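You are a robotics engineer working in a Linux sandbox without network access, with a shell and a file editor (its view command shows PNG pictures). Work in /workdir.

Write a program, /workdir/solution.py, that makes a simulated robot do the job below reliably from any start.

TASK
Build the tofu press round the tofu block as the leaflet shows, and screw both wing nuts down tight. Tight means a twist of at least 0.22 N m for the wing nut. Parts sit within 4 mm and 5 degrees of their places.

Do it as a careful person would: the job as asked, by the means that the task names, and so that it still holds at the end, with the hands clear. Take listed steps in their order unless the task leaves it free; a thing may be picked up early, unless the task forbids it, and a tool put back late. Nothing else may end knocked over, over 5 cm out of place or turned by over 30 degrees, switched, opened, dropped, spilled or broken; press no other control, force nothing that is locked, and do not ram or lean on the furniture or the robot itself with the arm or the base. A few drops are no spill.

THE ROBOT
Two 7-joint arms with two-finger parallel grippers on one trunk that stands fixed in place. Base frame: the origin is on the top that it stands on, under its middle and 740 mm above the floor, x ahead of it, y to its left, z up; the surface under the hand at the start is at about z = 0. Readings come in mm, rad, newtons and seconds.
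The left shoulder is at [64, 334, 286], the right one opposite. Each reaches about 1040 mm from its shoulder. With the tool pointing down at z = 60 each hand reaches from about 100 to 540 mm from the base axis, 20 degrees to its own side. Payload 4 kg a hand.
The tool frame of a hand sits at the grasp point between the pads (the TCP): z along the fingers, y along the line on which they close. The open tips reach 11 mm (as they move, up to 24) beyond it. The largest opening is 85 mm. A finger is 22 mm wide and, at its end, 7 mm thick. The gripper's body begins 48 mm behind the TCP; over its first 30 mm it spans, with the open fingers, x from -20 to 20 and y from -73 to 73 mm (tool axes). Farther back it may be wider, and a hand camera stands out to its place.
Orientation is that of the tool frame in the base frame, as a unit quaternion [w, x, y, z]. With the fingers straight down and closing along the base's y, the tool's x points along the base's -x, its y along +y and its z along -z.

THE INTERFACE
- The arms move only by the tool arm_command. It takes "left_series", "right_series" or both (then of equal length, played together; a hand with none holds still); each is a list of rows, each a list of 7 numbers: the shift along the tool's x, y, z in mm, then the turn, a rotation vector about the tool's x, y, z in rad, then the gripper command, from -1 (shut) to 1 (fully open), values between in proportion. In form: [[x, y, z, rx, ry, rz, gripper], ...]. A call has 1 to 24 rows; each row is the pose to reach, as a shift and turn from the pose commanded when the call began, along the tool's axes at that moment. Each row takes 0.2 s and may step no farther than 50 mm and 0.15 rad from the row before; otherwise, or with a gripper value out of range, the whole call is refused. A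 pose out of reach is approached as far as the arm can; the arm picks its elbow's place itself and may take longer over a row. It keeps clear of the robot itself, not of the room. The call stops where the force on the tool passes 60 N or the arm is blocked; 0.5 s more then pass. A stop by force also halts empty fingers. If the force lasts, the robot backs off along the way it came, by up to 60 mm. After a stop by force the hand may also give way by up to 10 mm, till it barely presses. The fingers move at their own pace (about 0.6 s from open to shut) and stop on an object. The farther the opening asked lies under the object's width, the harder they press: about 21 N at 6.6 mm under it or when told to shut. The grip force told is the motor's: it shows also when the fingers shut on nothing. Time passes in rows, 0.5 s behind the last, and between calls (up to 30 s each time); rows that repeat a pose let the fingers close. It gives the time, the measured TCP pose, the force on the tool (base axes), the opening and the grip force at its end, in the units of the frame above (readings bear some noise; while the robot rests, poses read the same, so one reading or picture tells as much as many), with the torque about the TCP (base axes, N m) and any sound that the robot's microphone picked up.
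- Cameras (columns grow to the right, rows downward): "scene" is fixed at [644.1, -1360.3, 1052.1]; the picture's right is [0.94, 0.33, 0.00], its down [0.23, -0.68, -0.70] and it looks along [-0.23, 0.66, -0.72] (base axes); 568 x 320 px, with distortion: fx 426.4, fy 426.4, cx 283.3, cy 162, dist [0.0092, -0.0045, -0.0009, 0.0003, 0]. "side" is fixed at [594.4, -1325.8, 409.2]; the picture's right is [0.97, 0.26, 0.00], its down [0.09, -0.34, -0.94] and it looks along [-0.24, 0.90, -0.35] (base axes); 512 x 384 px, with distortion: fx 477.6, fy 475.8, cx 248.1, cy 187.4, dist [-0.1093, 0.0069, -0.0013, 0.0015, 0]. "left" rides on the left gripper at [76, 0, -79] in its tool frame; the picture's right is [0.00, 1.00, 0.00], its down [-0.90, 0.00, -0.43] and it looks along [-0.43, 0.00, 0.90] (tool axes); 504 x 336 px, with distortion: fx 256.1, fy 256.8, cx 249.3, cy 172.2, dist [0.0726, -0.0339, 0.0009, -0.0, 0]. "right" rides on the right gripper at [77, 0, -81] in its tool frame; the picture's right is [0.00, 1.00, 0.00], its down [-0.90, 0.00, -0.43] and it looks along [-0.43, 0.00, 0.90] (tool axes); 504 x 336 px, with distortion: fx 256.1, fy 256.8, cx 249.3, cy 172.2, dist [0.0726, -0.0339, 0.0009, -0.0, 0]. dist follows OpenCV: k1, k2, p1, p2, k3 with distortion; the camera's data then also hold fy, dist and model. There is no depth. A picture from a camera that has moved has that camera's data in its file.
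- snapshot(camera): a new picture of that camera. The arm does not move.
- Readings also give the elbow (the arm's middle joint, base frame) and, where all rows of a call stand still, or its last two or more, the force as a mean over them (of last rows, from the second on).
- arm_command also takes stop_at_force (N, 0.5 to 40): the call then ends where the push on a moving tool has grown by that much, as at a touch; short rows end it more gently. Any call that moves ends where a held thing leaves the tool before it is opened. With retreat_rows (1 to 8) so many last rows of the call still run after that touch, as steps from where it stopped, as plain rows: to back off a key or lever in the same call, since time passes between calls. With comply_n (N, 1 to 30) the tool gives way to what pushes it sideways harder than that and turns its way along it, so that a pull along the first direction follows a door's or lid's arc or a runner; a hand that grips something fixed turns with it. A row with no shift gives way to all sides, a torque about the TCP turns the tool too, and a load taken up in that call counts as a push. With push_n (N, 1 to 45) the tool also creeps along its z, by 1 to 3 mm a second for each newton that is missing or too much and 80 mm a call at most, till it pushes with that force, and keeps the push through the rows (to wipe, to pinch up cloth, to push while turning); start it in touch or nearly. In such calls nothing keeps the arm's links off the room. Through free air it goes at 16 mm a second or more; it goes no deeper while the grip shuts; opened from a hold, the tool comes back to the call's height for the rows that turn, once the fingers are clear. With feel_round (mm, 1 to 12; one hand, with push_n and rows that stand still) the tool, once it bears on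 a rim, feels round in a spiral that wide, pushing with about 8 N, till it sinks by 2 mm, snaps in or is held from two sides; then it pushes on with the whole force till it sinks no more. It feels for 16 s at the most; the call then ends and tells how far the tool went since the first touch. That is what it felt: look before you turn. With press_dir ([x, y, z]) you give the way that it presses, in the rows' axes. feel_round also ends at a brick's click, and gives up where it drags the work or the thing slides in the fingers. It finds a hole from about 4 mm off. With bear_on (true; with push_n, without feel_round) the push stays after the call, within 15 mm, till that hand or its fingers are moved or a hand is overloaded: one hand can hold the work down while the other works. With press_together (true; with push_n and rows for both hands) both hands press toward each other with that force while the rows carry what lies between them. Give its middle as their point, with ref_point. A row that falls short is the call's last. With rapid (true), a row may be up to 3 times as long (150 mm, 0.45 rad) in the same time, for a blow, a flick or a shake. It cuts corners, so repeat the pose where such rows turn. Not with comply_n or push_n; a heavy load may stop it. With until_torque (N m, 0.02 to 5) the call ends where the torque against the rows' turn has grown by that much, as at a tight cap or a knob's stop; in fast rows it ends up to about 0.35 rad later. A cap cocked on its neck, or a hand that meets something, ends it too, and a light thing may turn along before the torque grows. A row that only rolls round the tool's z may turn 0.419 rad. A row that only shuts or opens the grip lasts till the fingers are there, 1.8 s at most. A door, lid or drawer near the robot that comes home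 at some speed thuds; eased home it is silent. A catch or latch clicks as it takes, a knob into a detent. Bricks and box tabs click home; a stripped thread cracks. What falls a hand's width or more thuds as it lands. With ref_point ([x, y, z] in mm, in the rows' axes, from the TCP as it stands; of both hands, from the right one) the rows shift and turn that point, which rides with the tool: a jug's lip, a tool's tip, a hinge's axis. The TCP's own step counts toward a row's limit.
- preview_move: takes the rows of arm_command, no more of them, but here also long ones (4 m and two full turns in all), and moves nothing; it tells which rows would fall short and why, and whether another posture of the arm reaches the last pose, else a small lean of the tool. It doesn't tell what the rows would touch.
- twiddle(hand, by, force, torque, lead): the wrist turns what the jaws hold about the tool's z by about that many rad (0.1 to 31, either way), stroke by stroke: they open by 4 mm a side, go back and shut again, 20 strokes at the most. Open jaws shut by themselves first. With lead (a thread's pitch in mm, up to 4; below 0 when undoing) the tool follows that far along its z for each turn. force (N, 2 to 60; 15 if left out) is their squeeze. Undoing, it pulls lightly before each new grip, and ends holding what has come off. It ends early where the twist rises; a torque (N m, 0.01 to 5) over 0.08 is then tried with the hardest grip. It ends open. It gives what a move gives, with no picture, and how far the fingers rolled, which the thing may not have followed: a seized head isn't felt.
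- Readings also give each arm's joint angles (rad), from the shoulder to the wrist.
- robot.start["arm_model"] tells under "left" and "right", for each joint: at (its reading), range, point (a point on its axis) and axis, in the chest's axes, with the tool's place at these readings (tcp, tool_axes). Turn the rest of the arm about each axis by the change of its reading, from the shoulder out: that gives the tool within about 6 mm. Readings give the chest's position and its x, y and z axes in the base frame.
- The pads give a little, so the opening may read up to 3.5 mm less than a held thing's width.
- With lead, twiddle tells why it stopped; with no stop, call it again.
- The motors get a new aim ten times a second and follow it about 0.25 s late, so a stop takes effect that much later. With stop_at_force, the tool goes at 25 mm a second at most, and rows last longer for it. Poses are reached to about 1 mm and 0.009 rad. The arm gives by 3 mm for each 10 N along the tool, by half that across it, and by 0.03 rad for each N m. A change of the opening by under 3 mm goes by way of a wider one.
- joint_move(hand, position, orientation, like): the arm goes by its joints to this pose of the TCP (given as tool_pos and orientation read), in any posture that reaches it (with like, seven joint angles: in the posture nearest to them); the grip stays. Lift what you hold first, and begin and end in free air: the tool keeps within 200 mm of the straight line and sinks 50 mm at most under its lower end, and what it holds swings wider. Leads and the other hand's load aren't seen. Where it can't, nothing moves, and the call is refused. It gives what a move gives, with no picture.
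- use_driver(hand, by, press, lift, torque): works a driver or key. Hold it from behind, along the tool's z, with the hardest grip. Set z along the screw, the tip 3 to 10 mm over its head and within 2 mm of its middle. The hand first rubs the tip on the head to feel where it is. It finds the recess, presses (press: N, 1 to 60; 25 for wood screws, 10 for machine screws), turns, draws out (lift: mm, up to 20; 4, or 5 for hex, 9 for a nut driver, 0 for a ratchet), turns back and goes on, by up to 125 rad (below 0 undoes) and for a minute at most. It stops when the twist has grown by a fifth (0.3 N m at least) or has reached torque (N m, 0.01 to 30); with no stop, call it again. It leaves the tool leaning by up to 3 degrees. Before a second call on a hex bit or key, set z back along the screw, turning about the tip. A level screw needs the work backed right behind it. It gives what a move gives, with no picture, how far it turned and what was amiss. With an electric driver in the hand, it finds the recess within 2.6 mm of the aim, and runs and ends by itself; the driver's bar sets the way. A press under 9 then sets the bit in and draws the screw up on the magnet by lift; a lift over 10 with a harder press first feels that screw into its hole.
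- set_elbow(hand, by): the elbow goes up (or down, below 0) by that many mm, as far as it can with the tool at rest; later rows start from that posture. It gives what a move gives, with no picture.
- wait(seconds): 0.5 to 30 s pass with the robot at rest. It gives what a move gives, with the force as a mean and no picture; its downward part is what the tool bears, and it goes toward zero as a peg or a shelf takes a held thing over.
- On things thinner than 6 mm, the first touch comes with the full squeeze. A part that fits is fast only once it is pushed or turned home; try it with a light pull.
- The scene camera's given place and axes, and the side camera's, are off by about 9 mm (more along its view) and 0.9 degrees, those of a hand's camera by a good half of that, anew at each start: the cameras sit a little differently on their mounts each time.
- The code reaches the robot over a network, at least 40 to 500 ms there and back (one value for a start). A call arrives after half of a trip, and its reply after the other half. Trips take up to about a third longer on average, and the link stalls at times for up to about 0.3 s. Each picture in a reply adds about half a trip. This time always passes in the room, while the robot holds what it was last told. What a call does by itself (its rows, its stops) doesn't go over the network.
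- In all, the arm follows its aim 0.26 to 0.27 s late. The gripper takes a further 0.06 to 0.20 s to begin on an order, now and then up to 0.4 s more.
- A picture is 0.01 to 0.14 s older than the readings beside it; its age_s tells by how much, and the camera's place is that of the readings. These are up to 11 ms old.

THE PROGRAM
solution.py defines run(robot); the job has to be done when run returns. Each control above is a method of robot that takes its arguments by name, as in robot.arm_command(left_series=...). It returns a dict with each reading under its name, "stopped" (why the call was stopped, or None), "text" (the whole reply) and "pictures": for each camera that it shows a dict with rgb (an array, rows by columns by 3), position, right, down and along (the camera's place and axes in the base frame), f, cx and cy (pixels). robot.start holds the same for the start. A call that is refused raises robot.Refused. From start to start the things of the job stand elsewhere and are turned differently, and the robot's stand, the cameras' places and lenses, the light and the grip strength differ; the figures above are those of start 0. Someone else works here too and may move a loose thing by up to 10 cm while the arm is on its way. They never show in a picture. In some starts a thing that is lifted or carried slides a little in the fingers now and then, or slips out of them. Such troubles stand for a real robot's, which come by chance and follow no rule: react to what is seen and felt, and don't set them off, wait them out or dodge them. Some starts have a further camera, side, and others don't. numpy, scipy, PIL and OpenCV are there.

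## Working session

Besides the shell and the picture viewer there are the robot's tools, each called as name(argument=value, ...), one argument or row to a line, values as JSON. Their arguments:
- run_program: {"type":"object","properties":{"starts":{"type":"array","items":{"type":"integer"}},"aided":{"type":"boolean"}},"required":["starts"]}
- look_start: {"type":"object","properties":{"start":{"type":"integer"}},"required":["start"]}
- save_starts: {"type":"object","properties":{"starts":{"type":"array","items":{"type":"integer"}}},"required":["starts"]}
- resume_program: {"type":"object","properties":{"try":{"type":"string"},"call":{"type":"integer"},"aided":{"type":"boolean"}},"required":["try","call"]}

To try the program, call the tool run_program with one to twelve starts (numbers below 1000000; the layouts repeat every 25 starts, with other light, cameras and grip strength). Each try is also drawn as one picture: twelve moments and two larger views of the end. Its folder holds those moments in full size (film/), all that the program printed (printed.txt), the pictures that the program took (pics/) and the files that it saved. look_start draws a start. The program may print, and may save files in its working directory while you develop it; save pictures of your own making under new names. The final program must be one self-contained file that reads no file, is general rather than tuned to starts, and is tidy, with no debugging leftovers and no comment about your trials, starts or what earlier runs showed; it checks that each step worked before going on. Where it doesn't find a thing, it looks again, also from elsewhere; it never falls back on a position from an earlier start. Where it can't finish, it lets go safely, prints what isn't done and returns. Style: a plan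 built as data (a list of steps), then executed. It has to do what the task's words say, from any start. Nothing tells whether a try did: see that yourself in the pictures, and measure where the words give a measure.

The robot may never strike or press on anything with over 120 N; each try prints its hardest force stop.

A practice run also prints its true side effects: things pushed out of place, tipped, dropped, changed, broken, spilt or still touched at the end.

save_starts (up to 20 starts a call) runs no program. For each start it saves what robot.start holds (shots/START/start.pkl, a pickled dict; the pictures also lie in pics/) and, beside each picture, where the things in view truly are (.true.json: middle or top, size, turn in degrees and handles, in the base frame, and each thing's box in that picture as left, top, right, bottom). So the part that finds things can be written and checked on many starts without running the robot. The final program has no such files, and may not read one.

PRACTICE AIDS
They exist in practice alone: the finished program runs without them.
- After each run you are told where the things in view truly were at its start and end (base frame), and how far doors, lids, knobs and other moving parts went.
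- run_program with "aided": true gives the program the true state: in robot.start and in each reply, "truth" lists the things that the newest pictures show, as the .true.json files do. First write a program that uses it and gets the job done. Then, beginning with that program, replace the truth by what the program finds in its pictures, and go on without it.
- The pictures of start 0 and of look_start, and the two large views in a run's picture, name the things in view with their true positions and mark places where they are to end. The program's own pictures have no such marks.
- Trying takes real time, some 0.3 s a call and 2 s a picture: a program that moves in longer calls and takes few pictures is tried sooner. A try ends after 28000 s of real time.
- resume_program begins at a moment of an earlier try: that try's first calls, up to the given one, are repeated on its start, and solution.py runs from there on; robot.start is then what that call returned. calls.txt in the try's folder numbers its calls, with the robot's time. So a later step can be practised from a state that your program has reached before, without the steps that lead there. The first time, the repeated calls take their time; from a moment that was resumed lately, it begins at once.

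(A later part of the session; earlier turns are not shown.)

```bash
cd /workdir && sed -n 860,1280p solution.py
```

```text
        self.axes /= norm(self.axes)[:, None]
        self.tool = chest @ motion(model["tcp"], turn_of(np.array(model["tool_axes"]).T))
        self.points, self.axes, self.tool = self.forward(-np.array(model["at"]))
        self.shoulder = np.append(self.points[0, :2], self.points[1, 2])
        self.upper, self.lower, self.hand = np.diff([*self.points[(1, 3, 5), 2], self.tool[2, 3]])
        self.senses = np.where(np.arange(7) % 2, 1, np.sign(self.axes[:, 2]))

    def forward(self, angles):
        """A point on each joint, each joint's axis and the tool's pose."""
        rotation, shift, points, axes = np.eye(3), np.zeros(3), [], []
        for point, axis, angle in zip(self.points, self.axes, angles):
            points.append(rotation @ point + shift)
            axes.append(rotation @ axis)
            rotation = rotation @ turn(axis * angle)
            shift = points[-1] - rotation @ point
        pose = np.eye(4)
        pose[:3, :3], pose[:3, 3] = rotation, shift
        return np.array(points), np.array(axes), pose @ self.tool

    def solve(self, pose, margin=0.05):
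        """The joint angles that reach a pose with the elbow up, or None."""
        wrist = pose[:3, 3] - self.hand * pose[:3, 2] - self.shoulder
        span = norm(wrist)
        cosine = (span ** 2 - self.upper ** 2 - self.lower ** 2) / (2 * self.upper * self.lower)
        if not -0.9 < cosine < 0.965 or norm(wrist[:2]) < 120:
            return None
        heading, bend = np.arctan2(wrist[1], wrist[0]), np.arccos(cosine)
        lean = np.arccos(wrist[2] / span) - np.arctan2(self.lower * np.sin(bend), self.upper + self.lower * cosine)
        hand = (turn((0, 0, heading)) @ turn((0, lean + bend, 0))).T @ pose[:3, :3] @ self.tool[:3, :3].T
        angles = self.senses * (heading, lean, 0, bend, np.arctan2(hand[1, 2], hand[0, 2]),
                                np.arccos(np.clip(hand[2, 2], -1, 1)), np.arctan2(hand[2, 1], -hand[2, 0]))
        if angles[5] < 0.25 or abs(angles[4]) > 1.9:
            return None
        free = [0, 1, 3, 4, 5, 6]
        for _ in range(2):
            points, axes, tool = self.forward(angles)
            slopes = np.hstack([np.cross(axes, tool[:3, 3] - points), axes]).T
            miss = np.append(pose[:3, 3] - tool[:3, 3], cv2.Rodrigues(pose[:3, :3] @ tool[:3, :3].T)[0])
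            angles[free] += np.linalg.solve(slopes[:, free], miss)
        angles = wrap(angles)
        inside = (angles > self.range[:, 0] + margin) & (angles < self.range[:, 1] - margin)
        return angles if inside.all() else None


class Arm:
    """One arm: its readings, its plain moves, its fingers and its camera."""

    def __init__(self, robot, side):
        self.robot, self.side = robot, side
        chest = motion(robot.start["chest position"], turn_of(np.array(robot.start["chest axes"]).T))
        self.chain = Chain(robot.start["arm_model"][side], chest)
        self.mount = Mount()
        self.held = self.grip = None        # the body in the fingers, and its pose in the tool frame
        self.clasp = 0.0                    # the opening at which the fingers closed on it
        self.read(robot.start)
        self.aim, self.width = self.pose, FULL_OPENING
        self.camera = inverse(self.pose) @ camera_pose(robot.start["pictures"][side])

    def read(self, reply):
        def reading(name):
            return np.array(reply[f"{self.side}_{name}"], float)

        self.pose = motion(reading("tool_pos"), Rotation.from_quat(np.roll(reading("orientation"), -1)).as_rotvec())
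        self.angles, self.opening = reading("joint angles"), float(reading("opening"))
        self.force, self.moment = reading("contact_force"), reading("moment")
        self.stopped = reply["stopped"]
        if self.held:
            self.held.pose = self.pose @ self.grip
            if self.opening < (self.clasp + self.width) / 2:
                body, self.held, self.aim = self.held, None, self.pose
                body.lost = True
                raise Trouble(f"the {body.model.name} slipped out of the fingers")

    def send(self, control, **arguments):
        try:
            self.read(control(**arguments))
        except self.robot.Refused as refusal:
            raise Refusal(f"the {self.side} arm refused a move: {refusal}") from refusal

    def picture(self):
        data = self.robot.snapshot(camera=self.side)["pictures"][self.side]
        return Picture(data, self.mount, self.pose, self.opening)

    def links(self, angles):
        """Spheres that stand for the links between shoulder and hand."""
        points, _, tool = self.chain.forward(angles)
        joints = [(2 * points[1] + points[3]) / 3, *points[3:6], apply(tool, (0, 0, -175))]
        centres = np.vstack([np.linspace(a, b, 5) for a, b in zip(joints, joints[1:])])
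        return np.column_stack([centres, np.full(len(centres), LINK_RADIUS)])

    def spheres(self, angles, spacing=16.0):
        """Spheres that stand for the links, the hand and what it holds."""
        tool = self.chain.forward(angles)[2]
        parts = [self.links(angles), placed(tool, hand_spheres(round(self.opening), spacing))]
        if self.held:
            parts.append(placed(tool @ self.grip, self.held.model.spheres(spacing)))
        return np.vstack(parts)

    def play(self, poses, **options):
        """Run one call through tool poses. Tells whether it ran to its end."""
        steps = [inverse(self.aim) @ pose for pose in poses]
        grip = float(2 * self.width / FULL_OPENING - 1)
        rows = [[*step[:3, 3].tolist(), *turn_of(step).tolist(), grip] for step in steps]
        self.send(self.robot.arm_command, **{f"{self.side}_series": rows}, **options)
        if not self.stopped:
            crept = self.pose[2, 3] - GIVE * self.force[2] - poses[-1][2, 3]
            self.aim = raised(poses[-1], crept if "push_n" in options else 0)
        elif "row's line" in str(self.stopped):
            way = [between(a, b, share) for a, b in zip([self.aim, *poses], poses) for share in np.linspace(0, 1, 30)]
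            self.aim = min(way, key=lambda pose: distance(pose, self.pose))
        else:
            self.aim = self.pose
        if distance(self.aim, self.pose) > 6:
            self.aim = self.pose
        return not self.stopped

    def line(self, goal, stride=20.0, **options):
        """Move straight to a pose, by at most `stride` a row."""
        step = inverse(self.aim) @ goal
        count = int(max(norm(step[:3, 3]) / stride, norm(turn_of(step)) / 0.1)) + 1
        poses = [between(self.aim, goal, k / count) for k in range(1, count + 1)]
        return all(self.play(poses[k:k + 24], **options) for k in range(0, count, 24))

    def press(self, poses, force, **options):
        """Go through poses while pushing straight down."""
        return self.play(poses, push_n=force, press_dir=(-self.aim[2, :3]).tolist(), **options)

    def fingers(self, width):
        self.width = np.clip(width, 0, FULL_OPENING)
        self.play([self.aim] * 2)

    def roll(self, angle, **options):
        """Turn about the tool's own axis."""
        count = min(24, int(abs(angle) / 0.15) + 1)
        return self.play([self.aim @ frame(yaw=angle * (row + 1) / count) for row in range(count)], **options)

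    def swing(self, angles):
        """Go by the joints to a posture."""
        goal = self.chain.forward(angles)[2]
        orientation = np.roll(Rotation.from_matrix(goal[:3, :3]).as_quat(), 1)
        self.send(self.robot.joint_move, hand=self.side, position=goal[:3, 3].tolist(),
                  orientation=orientation.tolist(), like=angles.tolist())
        self.aim = self.pose if self.stopped else goal
        if self.stopped:
            raise Trouble(f"the {self.side} arm was stopped: {self.stopped}")


# ------------------------------------------------------------ moving about

PASSING_GAP = 16.0
GAPS = ((PASSING_GAP, PASSING_GAP), (PASSING_GAP, 3), (9, 3), (4, 3))     # to things and to the robot, widest first
CRUISE = ROD_TOP + 22       # what travels stays above this height
PARKED = (0.05, 0, 0.45, 0, 0.5)      # the five middle joints of an arm that stands aside


class Room:
    """What stands on and round the table, and moves of the arms that keep clear of it."""

    def __init__(self, robot):
        self.robot = robot
        self.arms = [Arm(robot, side) for side in ("right", "left")]
        self.homes = {arm: arm.pose for arm in self.arms}
        self.parked = set()
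        self.things = []
        self.table = Body(TABLE, frame())
        self.fixtures = [Body(TRUNK, frame())] + [Body(PEDESTAL, frame(*arm.chain.shoulder[:2])) for arm in self.arms]
        self.walls = []
        self.veer = 0.0         # views are taken from this much farther round than asked

    def other(self, arm):
        return self.arms[1 - self.arms.index(arm)]

    def obstacles(self, *but):
        return [body for body in self.things + self.fixtures + self.walls if body not in but and not body.lost]

    def free(self, arm, start, end, gaps=GAPS[0]):
        """Whether the arm can go by its joints from one posture to another."""
        other = self.other(arm)
        beside = other.spheres(other.angles, 45.0)
        obstacles = self.obstacles(arm.held, *self.fixtures) + [self.table]
        count = int(np.abs((end - start) * (750, 750, 400, 450, 350, 380, 130)).sum() / 28) + 1
        for share in sorted(np.linspace(0, 1, count), key=lambda s: (s * 4.0001) % 1):
            spheres = arm.spheres(start + share * (end - start))
            if any(clearance(spheres, bodies, gap) < gap for bodies, gap in zip((obstacles, self.fixtures), gaps)):
                return False
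            few = np.vstack([spheres[:20], spheres[20::9]])
            if (cdist(few[:, :3], beside[:, :3]) - few[:, 3:] - beside[:, 3]).min() < 1.5 * gaps[1] + 10:
                return False
        return True

    def all_free(self, arm, postures, gaps):
        return all(self.free(arm, start, end, gaps) for start, end in zip(postures, postures[1:]))

    @staticmethod
    def lifted(arm, pose, angles, level):
        """The pose and posture straight above a pose, as near to a level as the arm reaches."""
        for height in np.arange(level - pose[2, 3], 1, -15.0):
            higher = arm.chain.solve(raised(pose, height))
            if higher is not None and abs(higher[6] - angles[6]) < 1.5:
                return raised(pose, height), higher
        return pose, angles

    def route(self, arm, start, angles, goal):
        """The lowest way to a goal: a pose to rise to, and the postures to go through before sinking."""
        end = arm.chain.solve(goal)
        if end is None:
            return None
        hang = max(pose[2, 3] - arm.spheres(posture)[:, 2].min() for pose, posture in ((start, angles), (goal, end)))
        levels = np.arange(np.clip(min(start[2, 3], goal[2, 3]), CRUISE + hang, 420), 430, 30)
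        for gaps, level in product(GAPS, levels):
            top, first = self.lifted(arm, start, angles, level)
            last = self.lifted(arm, goal, end, level)[1]
            if self.free(arm, first, first, gaps) and self.free(arm, last, last, gaps):
                for vias in self.detours(arm, first, last, level + 30):
                    if self.all_free(arm, [first, *vias, last], gaps):
                        return top, [*vias, last]
        return None

    @staticmethod
    def detours(arm, first, last, level):
        """Postures to go through between two others: none, one at an easy reach, or two with the whole arm raised."""
        yield []
        via = arm.chain.forward((first + last) / 2)[2]
        outward = via[:2, 3] - arm.chain.shoulder[:2]
        via[:3, 3] = *(via[:2, 3] - outward * (1 - np.clip(norm(outward), 330, 480) / norm(outward))), level
        if (middle := arm.chain.solve(via)) is not None:
            yield [middle]
        yield [posture - 0.3 * np.eye(7)[1] for posture in (first, last)]

    @staticmethod
    def swing(arm, end):
        """Go by the joints, in pieces that keep the tool near a straight line."""
        start = arm.angles
        path = np.array([arm.chain.forward(angles)[2][:3, 3] for angles in np.linspace(start, end, 7)])
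        if norm(path - np.linspace(path[0], path[-1], 7)).max() > 90 or path[:, 2].min() < path[::6, 2].min() - 25:
            Room.swing(arm, (start + end) / 2)
            Room.swing(arm, end)
        else:
            arm.swing(end)

    @staticmethod
    def adjust(arm, goal):
        """Make a small move in free air by the joints, which leaves no doubt about the pose commanded."""
        angles = arm.chain.solve(goal, 0.01)
        if angles is not None and np.abs(angles - arm.angles).max() < 1:
            with suppress(Refusal):
                arm.swing(angles)
                return
        arm.line(goal)

    def travel(self, arm, goal, way=None):
        """Take the tool to a goal: up, across and down."""
        self.park(self.other(arm))
        way = way or self.route(arm, arm.pose, arm.angles, goal)
        if way is None:
            raise Trouble(f"the {arm.side} arm has no free way")
        self.parked.discard(arm)
        if way[0][2, 3] > arm.pose[2, 3] + 1 and not arm.line(way[0]):
            raise Trouble(f"the {arm.side} arm was stopped: {arm.stopped}")
        for angles in way[1]:
            self.swing(arm, angles)
        if arm.aim[2, 3] > goal[2, 3] + 1 and not arm.line(goal, stop_at_force=8):
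            stopped = arm.stopped
            arm.line(raised(arm.pose, 25))
            raise Trouble(f"the {arm.side} hand met something on its way down: {stopped}")

    def park(self, arm):
        """Raise an arm over its own foot, out of the other's way."""
        if arm in self.parked:
            return
        outward = self.homes[arm][:2, 3] - arm.chain.shoulder[:2]
        heading = arm.chain.senses[0] * np.arctan2(outward[1], outward[0])
        levels = np.arange(arm.pose[2, 3], max(arm.pose[2, 3], 420) + 1, 40)
        for gaps, swerve, level in product(GAPS[1:], (0, -0.4, 0.4, -0.8, 0.8), levels):
            top, first = self.lifted(arm, arm.pose, arm.angles, level)
            end = np.array([heading + swerve, *PARKED, np.clip(first[6], -2, 2)])
            for middle in ([], [np.append(first[0], end[1:])], [np.append(end[0], first[1:])]):
                if self.all_free(arm, [first, *middle, end], gaps):
                    with suppress(Refusal):
                        arm.line(top)
                        for angles in (*middle, end):
                            self.swing(arm, angles)
                        self.parked.add(arm)
                        return
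                    break
        raise Trouble(f"the {arm.side} arm has no free way to stand aside")

    def look(self, arm, target, reach, heading=None, tilt=0.35):
        """Take a picture of a point from a distance, with the camera on the side `heading` if it can be."""
        self.park(self.other(arm))
        target, choices = np.array(target, float), []
        sight = arm.camera[:3, :3] @ turn((0.13, 0, 0))[:, 2]
        for yaw, lean, back in product(np.arange(-6, 6) * np.pi / 6, (0, -0.3, 0.3, -0.6, 0.65), (1, 1.3, 1.7)):
            pose = frame(yaw=(heading or 0) + self.veer + yaw) @ FINGERS_DOWN @ motion(rotation=(0, tilt + lean, 0))
            eye = target - pose[:3, :3] @ sight * reach * back
            pose[:3, 3] = eye - pose[:3, :3] @ arm.camera[:3, 3]
            cost = 5 * abs(lean) + 6 * (back - 1)
            angles = arm.chain.solve(pose, 0.12)
            if angles is not None:
                cost += 0.3 * np.abs(angles - arm.angles).max() if heading is None else 1.5 * abs(yaw)
                choices.append((cost, eye, pose, angles))
        for _, eye, pose, angles in sorted(choices, key=lambda choice: choice[0]):
            screens = [body for body in self.obstacles() if body.model.tall]
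            if any(hidden(target[None], eye, body.pose, body.model.boxes).any() for body in screens):
                continue
            if clearance(placed(pose, hand_spheres(FULL_OPENING, 16.0)), self.obstacles(), PASSING_GAP) < PASSING_GAP:
                continue
            way = self.free(arm, angles, angles) and self.route(arm, arm.pose, arm.angles, pose)
            if way:
                with suppress(Refusal):
                    self.travel(arm, pose, way)
                    return arm.picture()
        raise Trouble(f"the {arm.side} camera cannot get a view of {np.round(target)}")


# ------------------------------------------------------------------ grasps

# `tool` is the tool's pose on a part as the fingers close, `carried` its pose once the part is lifted.
Hold = namedtuple("Hold", "width squeeze tips span offset", defaults=(0,))
Way = namedtuple("Way", "cost hold tool carried")
Grasp = namedtuple("Grasp", "cost arm hold tool carried goal")

# Per part: the width held, how far under that the fingers are told to shut, the lowest place of their tips
# (they close along its y), how far along its x they may be shifted, and where along it they sit best.
HOLDS = {
    DRAIN: [Hold(57, 12, frame(z=3), 24)],
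    TOFU: [Hold(52, 4, frame(z=8), 18)],
    LONG: [Hold(12, 12, frame(z=59.5), 18, -9)],
    SHORT: [Hold(12, 12, frame(z=54), 18)],
    LID: [Hold(22, 12, frame(z=18), 18), Hold(72, 12, frame(z=18, yaw=np.pi / 2), 0)],
    BAR: [Hold(30, 12, frame(z=2.5), 42)],
    NUT: [Hold(46, 12, frame(z=6), 0)] + [Hold(18, 12, frame(z=3, yaw=np.pi / 2 + yaw), 0) for yaw in (0, -0.45, 0.45)]
    + [Hold(3, 12, frame(z=10, yaw=np.pi / 2), 0, offset) for offset in (-21, 21)],
}
# Parts that fall upright when let go tipped: the axis that they tip about, and an angle at which they fall over.
SELF_RIGHTING = {NUT: (1, 1.15), LID: (0, 2.55)}
NUT_OVERTURNED = (1.7, 2.2, 2.6)    # tilts from which a nut that stands on its wings falls on its side
FINGER_ROOM = 10        # the fingers come and go this much wider than the part
LEANS = (0, -0.12, 0.12, -0.18, 0.18, -0.26, 0.26)      # of the hand, sideways, for what lies far out or askew
HOVER = 45.0
AMPLE_GAP, LEAST_GAP = 7.0, 1.5


def ways_of(holds, leans=(0,)):
    """The ways to set the tool on a part, plainest first."""
    ways = []
    for (rank, hold), flip, tilt, lean in product(enumerate(holds), (0, np.pi), np.arange(-5, 6) * 0.13, leans):
        for offset in (0,) if lean else np.arange(-hold.span, hold.span + 1, 6):
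            height = 11 * abs(np.sin(tilt)) + abs(lean) * (hold.width / 2 + 5)
            tips = hold.tips @ frame(yaw=flip) @ frame(hold.offset + offset + 7 * np.tan(tilt), 0, height)
            pads = tips @ FINGERS_DOWN @ motion(rotation=(0, tilt, 0)) @ frame(z=-7)
            poses = (pads @ motion(rotation=(angle, 0, 0)) @ frame(z=7 - tip_reach(hold.width)) for angle in (lean, 0))
            ways.append(Way(4 * abs(tilt) + abs(offset) / 8 + 40 * abs(lean) + 3 * rank, hold, *poses))
    return sorted(ways, key=lambda way: way.cost)


def drawn_back(tool, length):
    """The tool's pose higher up in the plane of its pads."""
    up = np.cross(tool[:3, 1], np.cross((0, 0, 1), tool[:3, 1]))
    return motion(length * up / norm(up)) @ tool


def hand_gap(room, arm, body, opening, pose, rise):
    """The gap round a hand that comes down to a pose from `rise` above; below zero if it cannot."""
    if pose[2, 2] > -0.48:
        return -1
    postures = [arm.chain.solve(drawn_back(pose, height), 0.1) for height in (0, rise)]
    if any(angles is None for angles in postures) or np.abs(postures[0] - postures[1]).max() > 1.2:
        return -1
    hand, obstacles = placed(pose, hand_spheres(opening, 6.0)), room.obstacles(body)
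    if hand[:, 2].min() < 1:
        return -1
    tall = [other for other in obstacles if other.model.tall]
    swept = [placed(drawn_back(pose, height), hand_spheres(opening, 16.0)) for height in (0, 15, 40, 80)]
    gap = clearance(np.vstack(swept), tall, clearance(arm.links(postures[0]), [*obstacles, room.table], 3 * AMPLE_GAP))
    return clearance(np.vstack([hand, *swept[1:3]]), [other for other in obstacles if other not in tall], gap / 3)


def best_grasp(room, body, ways, goals, rise, enough=None):
    """The plainest grasp with room to take a part to a goal, or the first that is plain `enough`; else None."""
    def strain(pose, height):
        gap = hand_gap(room, arm, body, hold.width + FINGER_ROOM, pose, height)
        if gap < LEAST_GAP:
            return np.inf
        failures = sum(other is arm and distance(pose, failed) < 20 for other, failed in room.thwarted)
        return 14 / gap - 14 / AMPLE_GAP + 8 * max(0, 2.48 - tilt_of(pose)) + 4 * failures

    best, limit = None, enough or np.inf
    for (cost, hold, tool, carried), arm in product(ways, room.arms):
        cost += 0 if arm.mount.known else 2
        cost += strain(body.pose @ tool, HOVER) if cost < limit else 0
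        for goal in goals:
            if cost < limit - 0.1 and (total := cost + strain(goal @ carried, rise)) < limit:
                sweep, *_, roll = np.abs(arm.chain.solve(goal @ carried) - arm.chain.solve(body.pose @ tool))
                total += 0.2 * sweep + 0.05 * roll
                if total < limit:
                    best, limit = Grasp(total, arm, hold, tool, carried, goal), 0 if enough else total
    return best


def keeled(pose):
    return tilt_of(pose) > 0.5


def ways_round(model, holds):
    """The ways for holds at which the open hand keeps clear of the part itself."""
    hand, body = hand_spheres(holds[0].width + FINGER_ROOM, 6.0), Body(model, frame())
    return [way for way in ways_of(holds) if clearance(placed(way.tool, hand), [body], 2) >= 2]


@lru_cache(None)
def ways_across(model, axis, top, sense):
    """The ways to pinch a part along one of its axes, coming down on one end of another."""
    across, upward, ways = np.eye(3)[axis], sense * np.eye(3)[top], []
    for box in model.boxes if model is LID else [model.bounds]:
        axes = np.column_stack([np.cross(across, upward), across, upward])
        length, width, height = np.rint(np.abs((box[3:] - box[:3]) @ axes))
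        face = motion((box[:3] + box[3:] + height * upward) / 2, turn_of(axes))
        if width + FINGER_ROOM <= FULL_OPENING:
            squeeze, depths = 3 if model is TOFU else 20, np.minimum(height - (1.5, 4, 6.5), (28, 20, 13))
            ways += ways_round(model, [Hold(width, squeeze, face @ frame(z=-z), 6 * (length // 20)) for z in depths])
```

```bash
cd /workdir && sed -n 1280,1660p solution.py
```

```text
            ways += ways_round(model, [Hold(width, squeeze, face @ frame(z=-z), 6 * (length // 20)) for z in depths])
    return ways


def righting_ways(body):
    """The ways to pinch a part that has keeled over."""
    if body.model is NUT:
        floor = max(apply(body.pose, body.shape.edges[:, :3])[:, 2].min(), 0)
        tips = frame(*apply(body.pose, (0, 0, 17.5))[:2], floor, np.arctan2(-body.pose[0, 1], body.pose[1, 1]))
        return ways_round(NUT, [Hold(46, 20, inverse(body.pose) @ raised(tips, lift), 0) for lift in (0, 2)])
    up = body.pose[2, :3]
    ways = [ways_across(body.model, axis, top, np.sign(up[top]))
            for axis, top in permutations(range(3), 2) if abs(up[top]) > 0.45]
    return sorted(sum(ways, []), key=lambda way: way.cost)


def relay_grasp(room, body, goals=(), rise=HOVER):
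    """A grasp that takes a part to a free spot on the table from which it is easier to get to a goal, or None."""
    def resting(*rotations):
        rests, points = [motion(rotation=rotation) for rotation in rotations], body.model.spheres(16.0)[:, :3]
        rests = [raised(rest, -apply(rest, points)[:, 2].min() if tilt_of(rest) else 0) for rest in rests]
        return [frame(*spot, k * np.pi / 4) @ rest for spot, k, rest in product(spots, range(8), rests)]

    def stops(axis=0, angle=0.0):
        return resting(*(way * np.eye(3)[axis] for way in {angle, -angle}))

    def leading_to(targets, poses, height, enough, ways=None):
        start, chosen = body.pose, []
        for pose in poses:
            body.pose = pose
            if len(chosen) < 24 and best_grasp(room, body, ways or righting_ways(body)[:60], targets, height, enough):
                chosen.append(pose)
        body.pose = start
        return chosen

    def choices():
        upright = stops()
        if goals:
            upright = leading_to(goals, upright, rise, 3.5, plain) or leading_to(goals, upright, rise, 12, plain)
        yield ways_of(HOLDS[body.model], LEANS), upright
        if keeled(body.pose):
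            ways, (axis, lying) = righting_ways(body), SELF_RIGHTING.get(body.model, (0, np.pi / 2))
            if body.model in SELF_RIGHTING:
                stages = [stops(axis, angle) for angle in (0.2, 0.4, 0.55, 0.7)]
            else:
                stages = [leading_to(upright, stops(1, np.pi / 2), HOVER, 9, plain) + upright]
            yield from product([ways], stages)
            yield ways, leading_to(stages[-1][:48], stops(axis, lying), HOVER, 9) or stops(axis, lying)
            if body.model is NUT:
                yield from ((ways, stops(axis, angle)) for angle in NUT_OVERTURNED)
            yield ways, resting(turn_of(body.pose))

    plain, spots = ways_of(HOLDS[body.model]), []
    for spot in sorted(room.spots, key=lambda spot: norm(spot - room.base.pose[:3, 3])):
        if len(spots) < 14 and all(norm(spot - other) > 85 for other in spots):
            if clearance(np.array([(*spot, norm(body.model.bounds[:2]))]), room.obstacles(body), 25) >= 25:
                spots.append(spot)
    return next(filter(None, (best_grasp(room, body, ways, poses, HOVER) for ways, poses in choices())), None)


def best_drag(room, body):
    """An arm, a pose of its shut fingers on top of a part, and a shift that takes the part into the open."""
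    def gap_at(shift):
        return clearance(placed(motion(shift) @ body.pose, body.shape.spheres(6.0)), room.obstacles(body), 40)

    middle, shifts, poses = body.middle(), [], []
    for heading, length in product(yaw_of(room.base.pose) + np.arange(16) * np.pi / 8, (30, 50, 80)):
        shift = length * frame(yaw=heading)[:3, 0]
        gaps = [gap_at(share * shift) for share in np.linspace(0, 1, 9)]
        if min(gaps) > min(gaps[0], 1) - 0.5:
            shifts.append((0.1 * length + 0.15 * norm(middle + shift - room.base.middle()) - gaps[-1], shift))
    top, slants = (*middle[:2], *tops(middle[None], body.pose, body.shape.boxes)), (0, -0.2, 0.2, -0.4, 0.4)
    for (lean, tilt), yaw in product(sorted(product(slants, slants), key=norm), np.arange(12) * np.pi / 6):
        tips = frame(*top, yaw_of(body.pose) + yaw) @ FINGERS_DOWN @ motion(rotation=(lean, tilt, 0))
        pose = raised(tips, 11 * abs(tilt) + 7 * abs(lean)) @ frame(z=-tip_reach(0))
        if clearance(placed(raised(pose, 10), hand_spheres(0, 6.0)), [body], 1) >= 1:
            poses.append(pose)
    for (_, shift), pose, arm in product(sorted(shifts, key=lambda entry: entry[0]), poses, room.arms):
        if all(hand_gap(room, arm, body, 0, motion(share * shift) @ pose, HOVER) > 3 for share in (0, 1, 0.5)):
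            return arm, pose, shift
    raise Trouble(f"no hand has room to take the {body.model.name}")


# --------------------------------------------------------------- surveying

NUDGED = (2, 2, 1e-3, 1e-6, 1e-6, 0.02)
ANY_HEIGHT = (5, 5, 5, 1e-6, 1e-6, 0.1)
LEANING = (1, 1, 1, 0.1, 0.01, 0.01)
LOOSE_THINGS = (BAR, LID, TOFU, DRAIN, SAUCER, NUT, NUT)
CLOSE_LOOK = 230.0
CLEARLY = 0.62          # so much of a body's edges has to show


class Surveyor(Room):
    """Finds out where things are, and finds them again when they have moved."""

    def __init__(self, robot):
        super().__init__(robot)
        self.base = self.stand = None
        self.spots = []                     # points well inside the table's edges

    def panorama(self, arm, middle):
        """Pictures all round from high over the table."""
        self.park(self.other(arm))
        outward = middle[:2] - arm.chain.shoulder[:2]
        spot = arm.chain.shoulder[:2] + outward / norm(outward) * np.clip(norm(outward) - 60, 320, 450)
        angles = arm.chain.solve(frame(*spot, 410, np.arctan2(outward[1], outward[0]) + np.pi / 2) @ FINGERS_DOWN)
        pictures = []
        for roll in np.linspace(1, -1, 4) * np.copysign(2.4, arm.angles[6]):
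            posture = np.append(angles[:6], roll)
            if self.free(arm, arm.angles, posture):
                self.parked.discard(arm)
                self.swing(arm, posture)
                pictures.append(arm.picture())
        return pictures

    def add(self, pictures, model, centre, radius=650):
        body = find(pictures, model, self.obstacles(), centre, radius) if pictures else None
        if body:
            self.things += [body, *body.load]
        return body

    def measure_table(self, pictures, leaflet):
        """Find how far the table goes, and keep the arms from going beyond its back and its ends."""
        grid = grid_round((0, 0), 900, 20)
        bare = plan_view(pictures, [picture.unblocked for picture in pictures], NOT_TABLE, apply(self.base.pose, grid))
        cells = grid[cv2.erode(np.uint8(bare < -0.3), np.ones((3, 3), np.uint8)) > 0]
        cells = np.vstack([cells, apply(inverse(self.base.pose) @ leaflet.pose, LEAFLET.corners[::2])])
        shoulders = apply(inverse(self.base.pose), [arm.chain.shoulder for arm in self.arms])
        for yaw in (-np.pi / 2, 0, np.pi / 2):
            outward = frame(yaw=yaw)[:3, 1]
            edge = max((cells @ outward).max() + 20, (shoulders @ outward).max() + 75)
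            self.walls.append(Body(WALL, self.base.pose @ frame(*outward * edge, yaw)))
        inside = ((grid >= cells.min(0) + 80) & (grid <= cells.max(0) - 80))[..., :2].all(2)
        self.spots = apply(self.base.pose, grid[::2, ::2][inside[::2, ::2]])

    def survey(self, _):
        """Find the base, the stand and the leaflet from on high, then the loose things from closer by."""
        middle = np.mean([pose[:3, 3] for pose in self.homes.values()], 0)
        for arm in self.arms:
            arm.line(self.lifted(arm, arm.pose, arm.angles, 340)[0])
        for share, arm in product((0, 0.6), self.arms):
            self.things, self.walls, arm.mount = [], [], Mount()
            pictures = self.panorama(arm, middle + share * (self.homes[arm][:3, 3] - middle))
            self.base, self.stand = (self.add(pictures, model, middle) for model in (BASE, STAND))
            if self.base and self.stand:
                calibrate(pictures, [self.base, self.stand], self.obstacles())
                leaflet = self.add(pictures, LEAFLET, middle)
                if leaflet:
                    break
            arm.mount = Mount()
        else:
            raise Trouble("the base, the stand and the leaflet are not all in sight")
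        if (inverse(self.base.pose) @ leaflet.pose)[1, 3] < 0:
            self.base.move(self.base.pose @ frame(yaw=np.pi))
        self.measure_table(pictures + [Picture(self.robot.start["pictures"]["scene"], Mount())], leaflet)
        pictures = self.learn_mount(arm, pictures)
        for model in LOOSE_THINGS:
            if not self.add(pictures, model, self.base.pose[:3, 3]) and model is not SAUCER:
                self.search(model)

    def learn_mount(self, arm, pictures=()):
        """Find where an arm's camera truly sits, from views of the base and the stand. Gives the pictures."""
        towards = self.stand.pose[:3, 3] - self.base.pose[:3, 3]
        heading = np.arctan2(towards[1], towards[0])
        views = ((-0.25, 300, -0.5, 0.1), (0.7, 330, 0, 0.45), (-0.15, 330, 0.5, 0.3), (0.6, 290, 1, 0.1))
        pictures = list(pictures)
        for share, reach, side, tilt in views:
            target = self.base.pose[:3, 3] + share * towards + (0, 0, 20)
            pictures.append(self.look(arm, target, reach, heading + side * np.pi, tilt))
        agreed = self.reconcile(pictures, arm.mount)
        if not agreed:
            arm.mount = Mount()
            raise Trouble(f"the pictures of the {arm.side} camera do not agree")
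        return pictures

    def reconcile(self, pictures, mount):
        """Calibrate a mount, from several first guesses if need be. Tells whether the pictures then agree."""
        def assume(correction, base, stand):
            mount.correction = correction
            self.base.move(base)
            self.stand.move(stand)

        first = best = mount.correction, self.base.pose, self.stand.pose
        agreement = CLEARLY
        for depth in (0, 14, -14):
            assume(first[0] @ frame(z=depth), *first[1:])
            with suppress(Trouble):
                calibrate(pictures, [self.base, self.stand], self.obstacles())
                if (seen := support(pictures, self.base, self.obstacles())) > agreement:
                    agreement, best = seen, (mount.correction, self.base.pose, self.stand.pose)
            if agreement > 0.78:
                break
        assume(*best)
        return best is not first

    def trusted(self, arm):
        """The arm, once its camera can be trusted."""
        if not arm.mount.known:
            self.learn_mount(arm)
        return arm

    def watcher(self, target):
        """An arm that is ready to look at a point."""
        arm = self.trusted(min(self.arms, key=lambda arm: norm(arm.chain.shoulder - target) - 150 * arm.mount.known
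                               + 100 * (arm in self.parked)))
        if arm.width < FULL_OPENING:
            arm.fingers(FULL_OPENING)
        return arm

    def sweep(self, centre, spacing):
        """Points all over the table, outward from a given one."""
        targets = [np.append(centre[:2], 0)]
        for spot in sorted(self.spots, key=lambda spot: norm(spot - targets[0])):
            if all(norm(spot - target) > spacing for target in targets):
                targets.append(spot)
        return targets

    def search(self, model):
        """Look over the table, from changing sides, till a thing shows that stands on it."""
        for turned, target in product((0, 2.1), self.sweep(self.base.pose[:3, 3], 270)):
            inward = self.base.pose[:3, 3] - target
            with suppress(Trouble):
                picture = self.look(self.watcher(target), target, 340, np.arctan2(inward[1], inward[0]) + turned)
                if self.add([picture], model, target, 330):
                    return

    def look_round(self, target, heading, tilt):
        """Pictures of a point from three sides."""
        arm, pictures = self.watcher(target), []
        for turned in (0, 2.1, -2.1):
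            with suppress(Trouble):
                pictures.append(self.look(arm, target, 280, heading + turned, tilt))
        return pictures

    def recover(self, body, seat):
        """Find a part that has fallen, however it lies; it may also have fallen into its seat."""
        for carrier in (self.base, self.stand):
            carrier.load = [part for part in carrier.load if not part.lost]
        for target in self.sweep(body.middle(), 190)[:12]:
            pictures = self.look_round(target + (0, 0, 30), yaw_of(self.base.pose) - np.pi / 2, -0.05)
            for thing in (self.base, self.stand):
                if norm(thing.pose[:3, 3] - target) < 200:
                    self.follow(pictures, thing)
            self.walls_stand(pictures)
            others = [*self.obstacles(body), self.table]
            pose = find_fallen(pictures, body.model, others, target, 170, [seat]) if pictures else None
            if pose is not None:
                target = Body(body.model, pose).middle()
                pictures = self.look_round(target, yaw_of(pose) + np.pi / 2, -0.25) + pictures[:1]
                pose = find_fallen(pictures, body.model, others, target, 25, [pose])
            if pose is not None:
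                body.pose, body.lost = pose, False
                if body.model in (DRAIN, TOFU, BAR) and tilt_of(pose) > np.pi / 2:
                    body.pose = pose @ motion((0, 0, body.model.height), (np.pi, 0, 0))
                if tilt_of(body.pose) < (0.2 if body.model is NUT else 0.025):
                    body.pose = levelled(body.pose)
                    fit(pictures, [body], self.obstacles(), ANY_HEIGHT)
                return
        body.lost = True
        raise Trouble(f"the {body.model.name} is nowhere to be seen")

    def walls_stand(self, pictures):
        """Whether the long boards in the press stand upright; one that is seen to lean counts as loose again."""
        load = self.base.load
        if not any(part.model is SHORT for part in load):
            self.base.load = [part for part in load if not (part.model is LONG and self.leans(pictures, part))]
        return self.base.load == load

    def leans(self, pictures, board):
        """Whether the pictures show that a board has tipped in its groove; if so, it gets that pose."""
        upright, others = board.pose, self.obstacles()
        plain = max(support(pictures, board, others), CLEARLY)
        guesses = [upright @ motion(rotation=(roll, 0, 0)) for roll in (-0.28, 0.28, -0.2, 0.2)]
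        if plain < 0.8 and best_fit(pictures, board, others, guesses, LEANING) > plain and tilt_of(board.pose) > 0.12:
            return True
        board.pose = upright
        return False

    def follow(self, pictures, body):
        """Bring a body's pose up to date from pictures. Tells whether it shows there, or else is hidden there."""
        others, last = self.obstacles(body, *body.load), body.pose
        if sum(len(points) for _, points, *_ in sightings(pictures, body, others)) < 25:
            return True
        fit(pictures, [body], others, NUDGED)
        seen, near = support(pictures, body, others), body.pose
        if seen < 0.75:
            snap(pictures, body, others, 15, 0.1)
            fit(pictures, [body], others)
            if support(pictures, body, others) < seen + 0.1:
                body.move(near)
            seen = support(pictures, body, others)
        if seen < 0.55:
            body.move(last)
        return seen >= 0.55

    def recognise(self, picture, body):
        """Find a body in a picture, where it was or wherever near there on the table it has been put."""
        others, last = self.obstacles(body, *body.load), body.pose
        on_table = body.model in LOOKS and last[2, 3] < 6 and tilt_of(last) < 0.01
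        found = on_table and find([picture], body.model, others, last[:3, 3], 260)
        if found:
            flipped = body.model is not STAND and abs(yaw_of(inverse(last) @ found.pose)) > np.pi / 2
            body.move(found.pose @ frame(yaw=np.pi * flipped))
        elif best_fit([picture], body, others, [last], ON_TABLE) < 0.7:
            body.move(last)
            return False
        return True

    def locate(self, arm, body):
        """Look closely at a thing, from other sides if need be. Gives the picture that shows it."""
        for heading, reach in ((None, 1), (yaw_of(body.pose) + 2.1, 1.2), (yaw_of(body.pose) - 1, 1.4)):
            picture = self.look(arm, body.middle(), reach * CLOSE_LOOK, heading)
            if body in self.stand.load and not self.follow([picture], self.stand):
                self.recognise(picture, self.stand)
            if self.recognise(picture, body):
                return picture
        body.lost = body is not self.base
        raise Trouble(f"the {body.model.name} is not where it was")


# ---------------------------------------------------------------- building

HELD_FAST = (0.2, 0.2, 0.2, 0.002, 0.003, 0.002)
SLIDING = (0.25, 0.3, 3, 0.002, 0.03, 0.002)
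SHOVED = (2, 0.3, 3, 0.002, 0.03, 0.002)
GRIPPED = (1, 1, 1, 0.015, 0.015, 0.015)
TOUCH = 4.0
NUDGES = np.array([(0, 0), (1, 0.5), (-1, -0.5), (0, 1.1), (0, -1.1), (-1, 0.5), (1, -0.5)])
# A long board's leading outer corner against its seat: ahead, outward, up, roll, pitch, and the rows to get there.
CORNER_FIRST = ((-4, 0.5, 26, 0.16, 0.06, 3), (-4, 0, 10, 0.16, 0.06, 2), (-4, -1.2, 8, 0.16, 0.06, 1),
                (-4, -1.2, 2.5, 0.16, 0.06, 3), (-4, 1.6, 2, 0.16, 0.06, 3), (-4, 1, 2, 0, 0.06, 3),
                (2.2, 0.3, 2, 0, 0.06, 3), (2.2, 0, 1.5, 0, 0, 4))
THREAD_START, PITCH = 137.5, 1.25
FORK, FORK_OPEN = 22, 58    # openings at which the fingers drive a nut's wings, and pass them
STROKE, WOUND_BACK = np.pi + 0.6, 2.4
TIGHT = 0.38                # N m; well over what is asked, for the noise in the readings


class Builder(Surveyor):
    """The skills that put the press together."""

    def __init__(self, robot):
        super().__init__(robot)
        self.thwarted, self.attempt = [], []    # (arm, tool pose) at the ends of carries that failed, and of this one
        self.tries = Counter()                  # how often each part has been chosen
        self.doubts = Counter()                 # how often each part has not shown under the hand
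        self.origin = self.first_grip = None    # where the held part came from, and how it was held then

    def shows(self, picture, body, *poses):
        """Whether a picture shows a part at one of some poses; one that has been hard to see need show less clearly."""
        seen = best_fit([picture], Body(body.model, body.pose), self.obstacles(body), poses, GRIPPED)
        missed = bool(seen < 0.68 - 0.12 * self.doubts[body])
        self.doubts[body] += missed
        return not missed

    def drag(self, body):
        """Draw a part that no hand can get round into the open, with the shut fingers on top of it."""
        arm, pose, shift = best_drag(self, body)
        self.trusted(arm).fingers(0)
        self.travel(arm, drawn_back(pose, HOVER))
        if arm.line(raised(pose, 12), 5, stop_at_force=TOUCH):
            arm.line(raised(pose, -6), 1, stop_at_force=2)
            arm.press([motion(shift * max(row, 0) / 18) @ arm.aim for row in range(-3, 19)], 5)
        body.pose, body.lost = motion(shift) @ body.pose, True

    def take(self, body, plan):
        """Pick a part up with the grasp that `plan` gives for where it lies."""
        grasp, expected = plan(), body.pose
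        far = self.locate(self.trusted(grasp.arm) if grasp else self.watcher(body.middle()), body)
        if distance(expected, body.pose) > 1:
            grasp = plan()
        if not grasp:
            self.drag(body)
            raise Trouble(f"the {body.model.name} had to be drawn into the open first")
        arm = self.trusted(grasp.arm)
        width = grasp.hold.width
        arm.fingers(width + FINGER_ROOM)
        self.thwarted.append((arm, body.pose @ grasp.tool))
        self.travel(arm, drawn_back(body.pose @ grasp.tool, HOVER))
        near = arm.picture()
```

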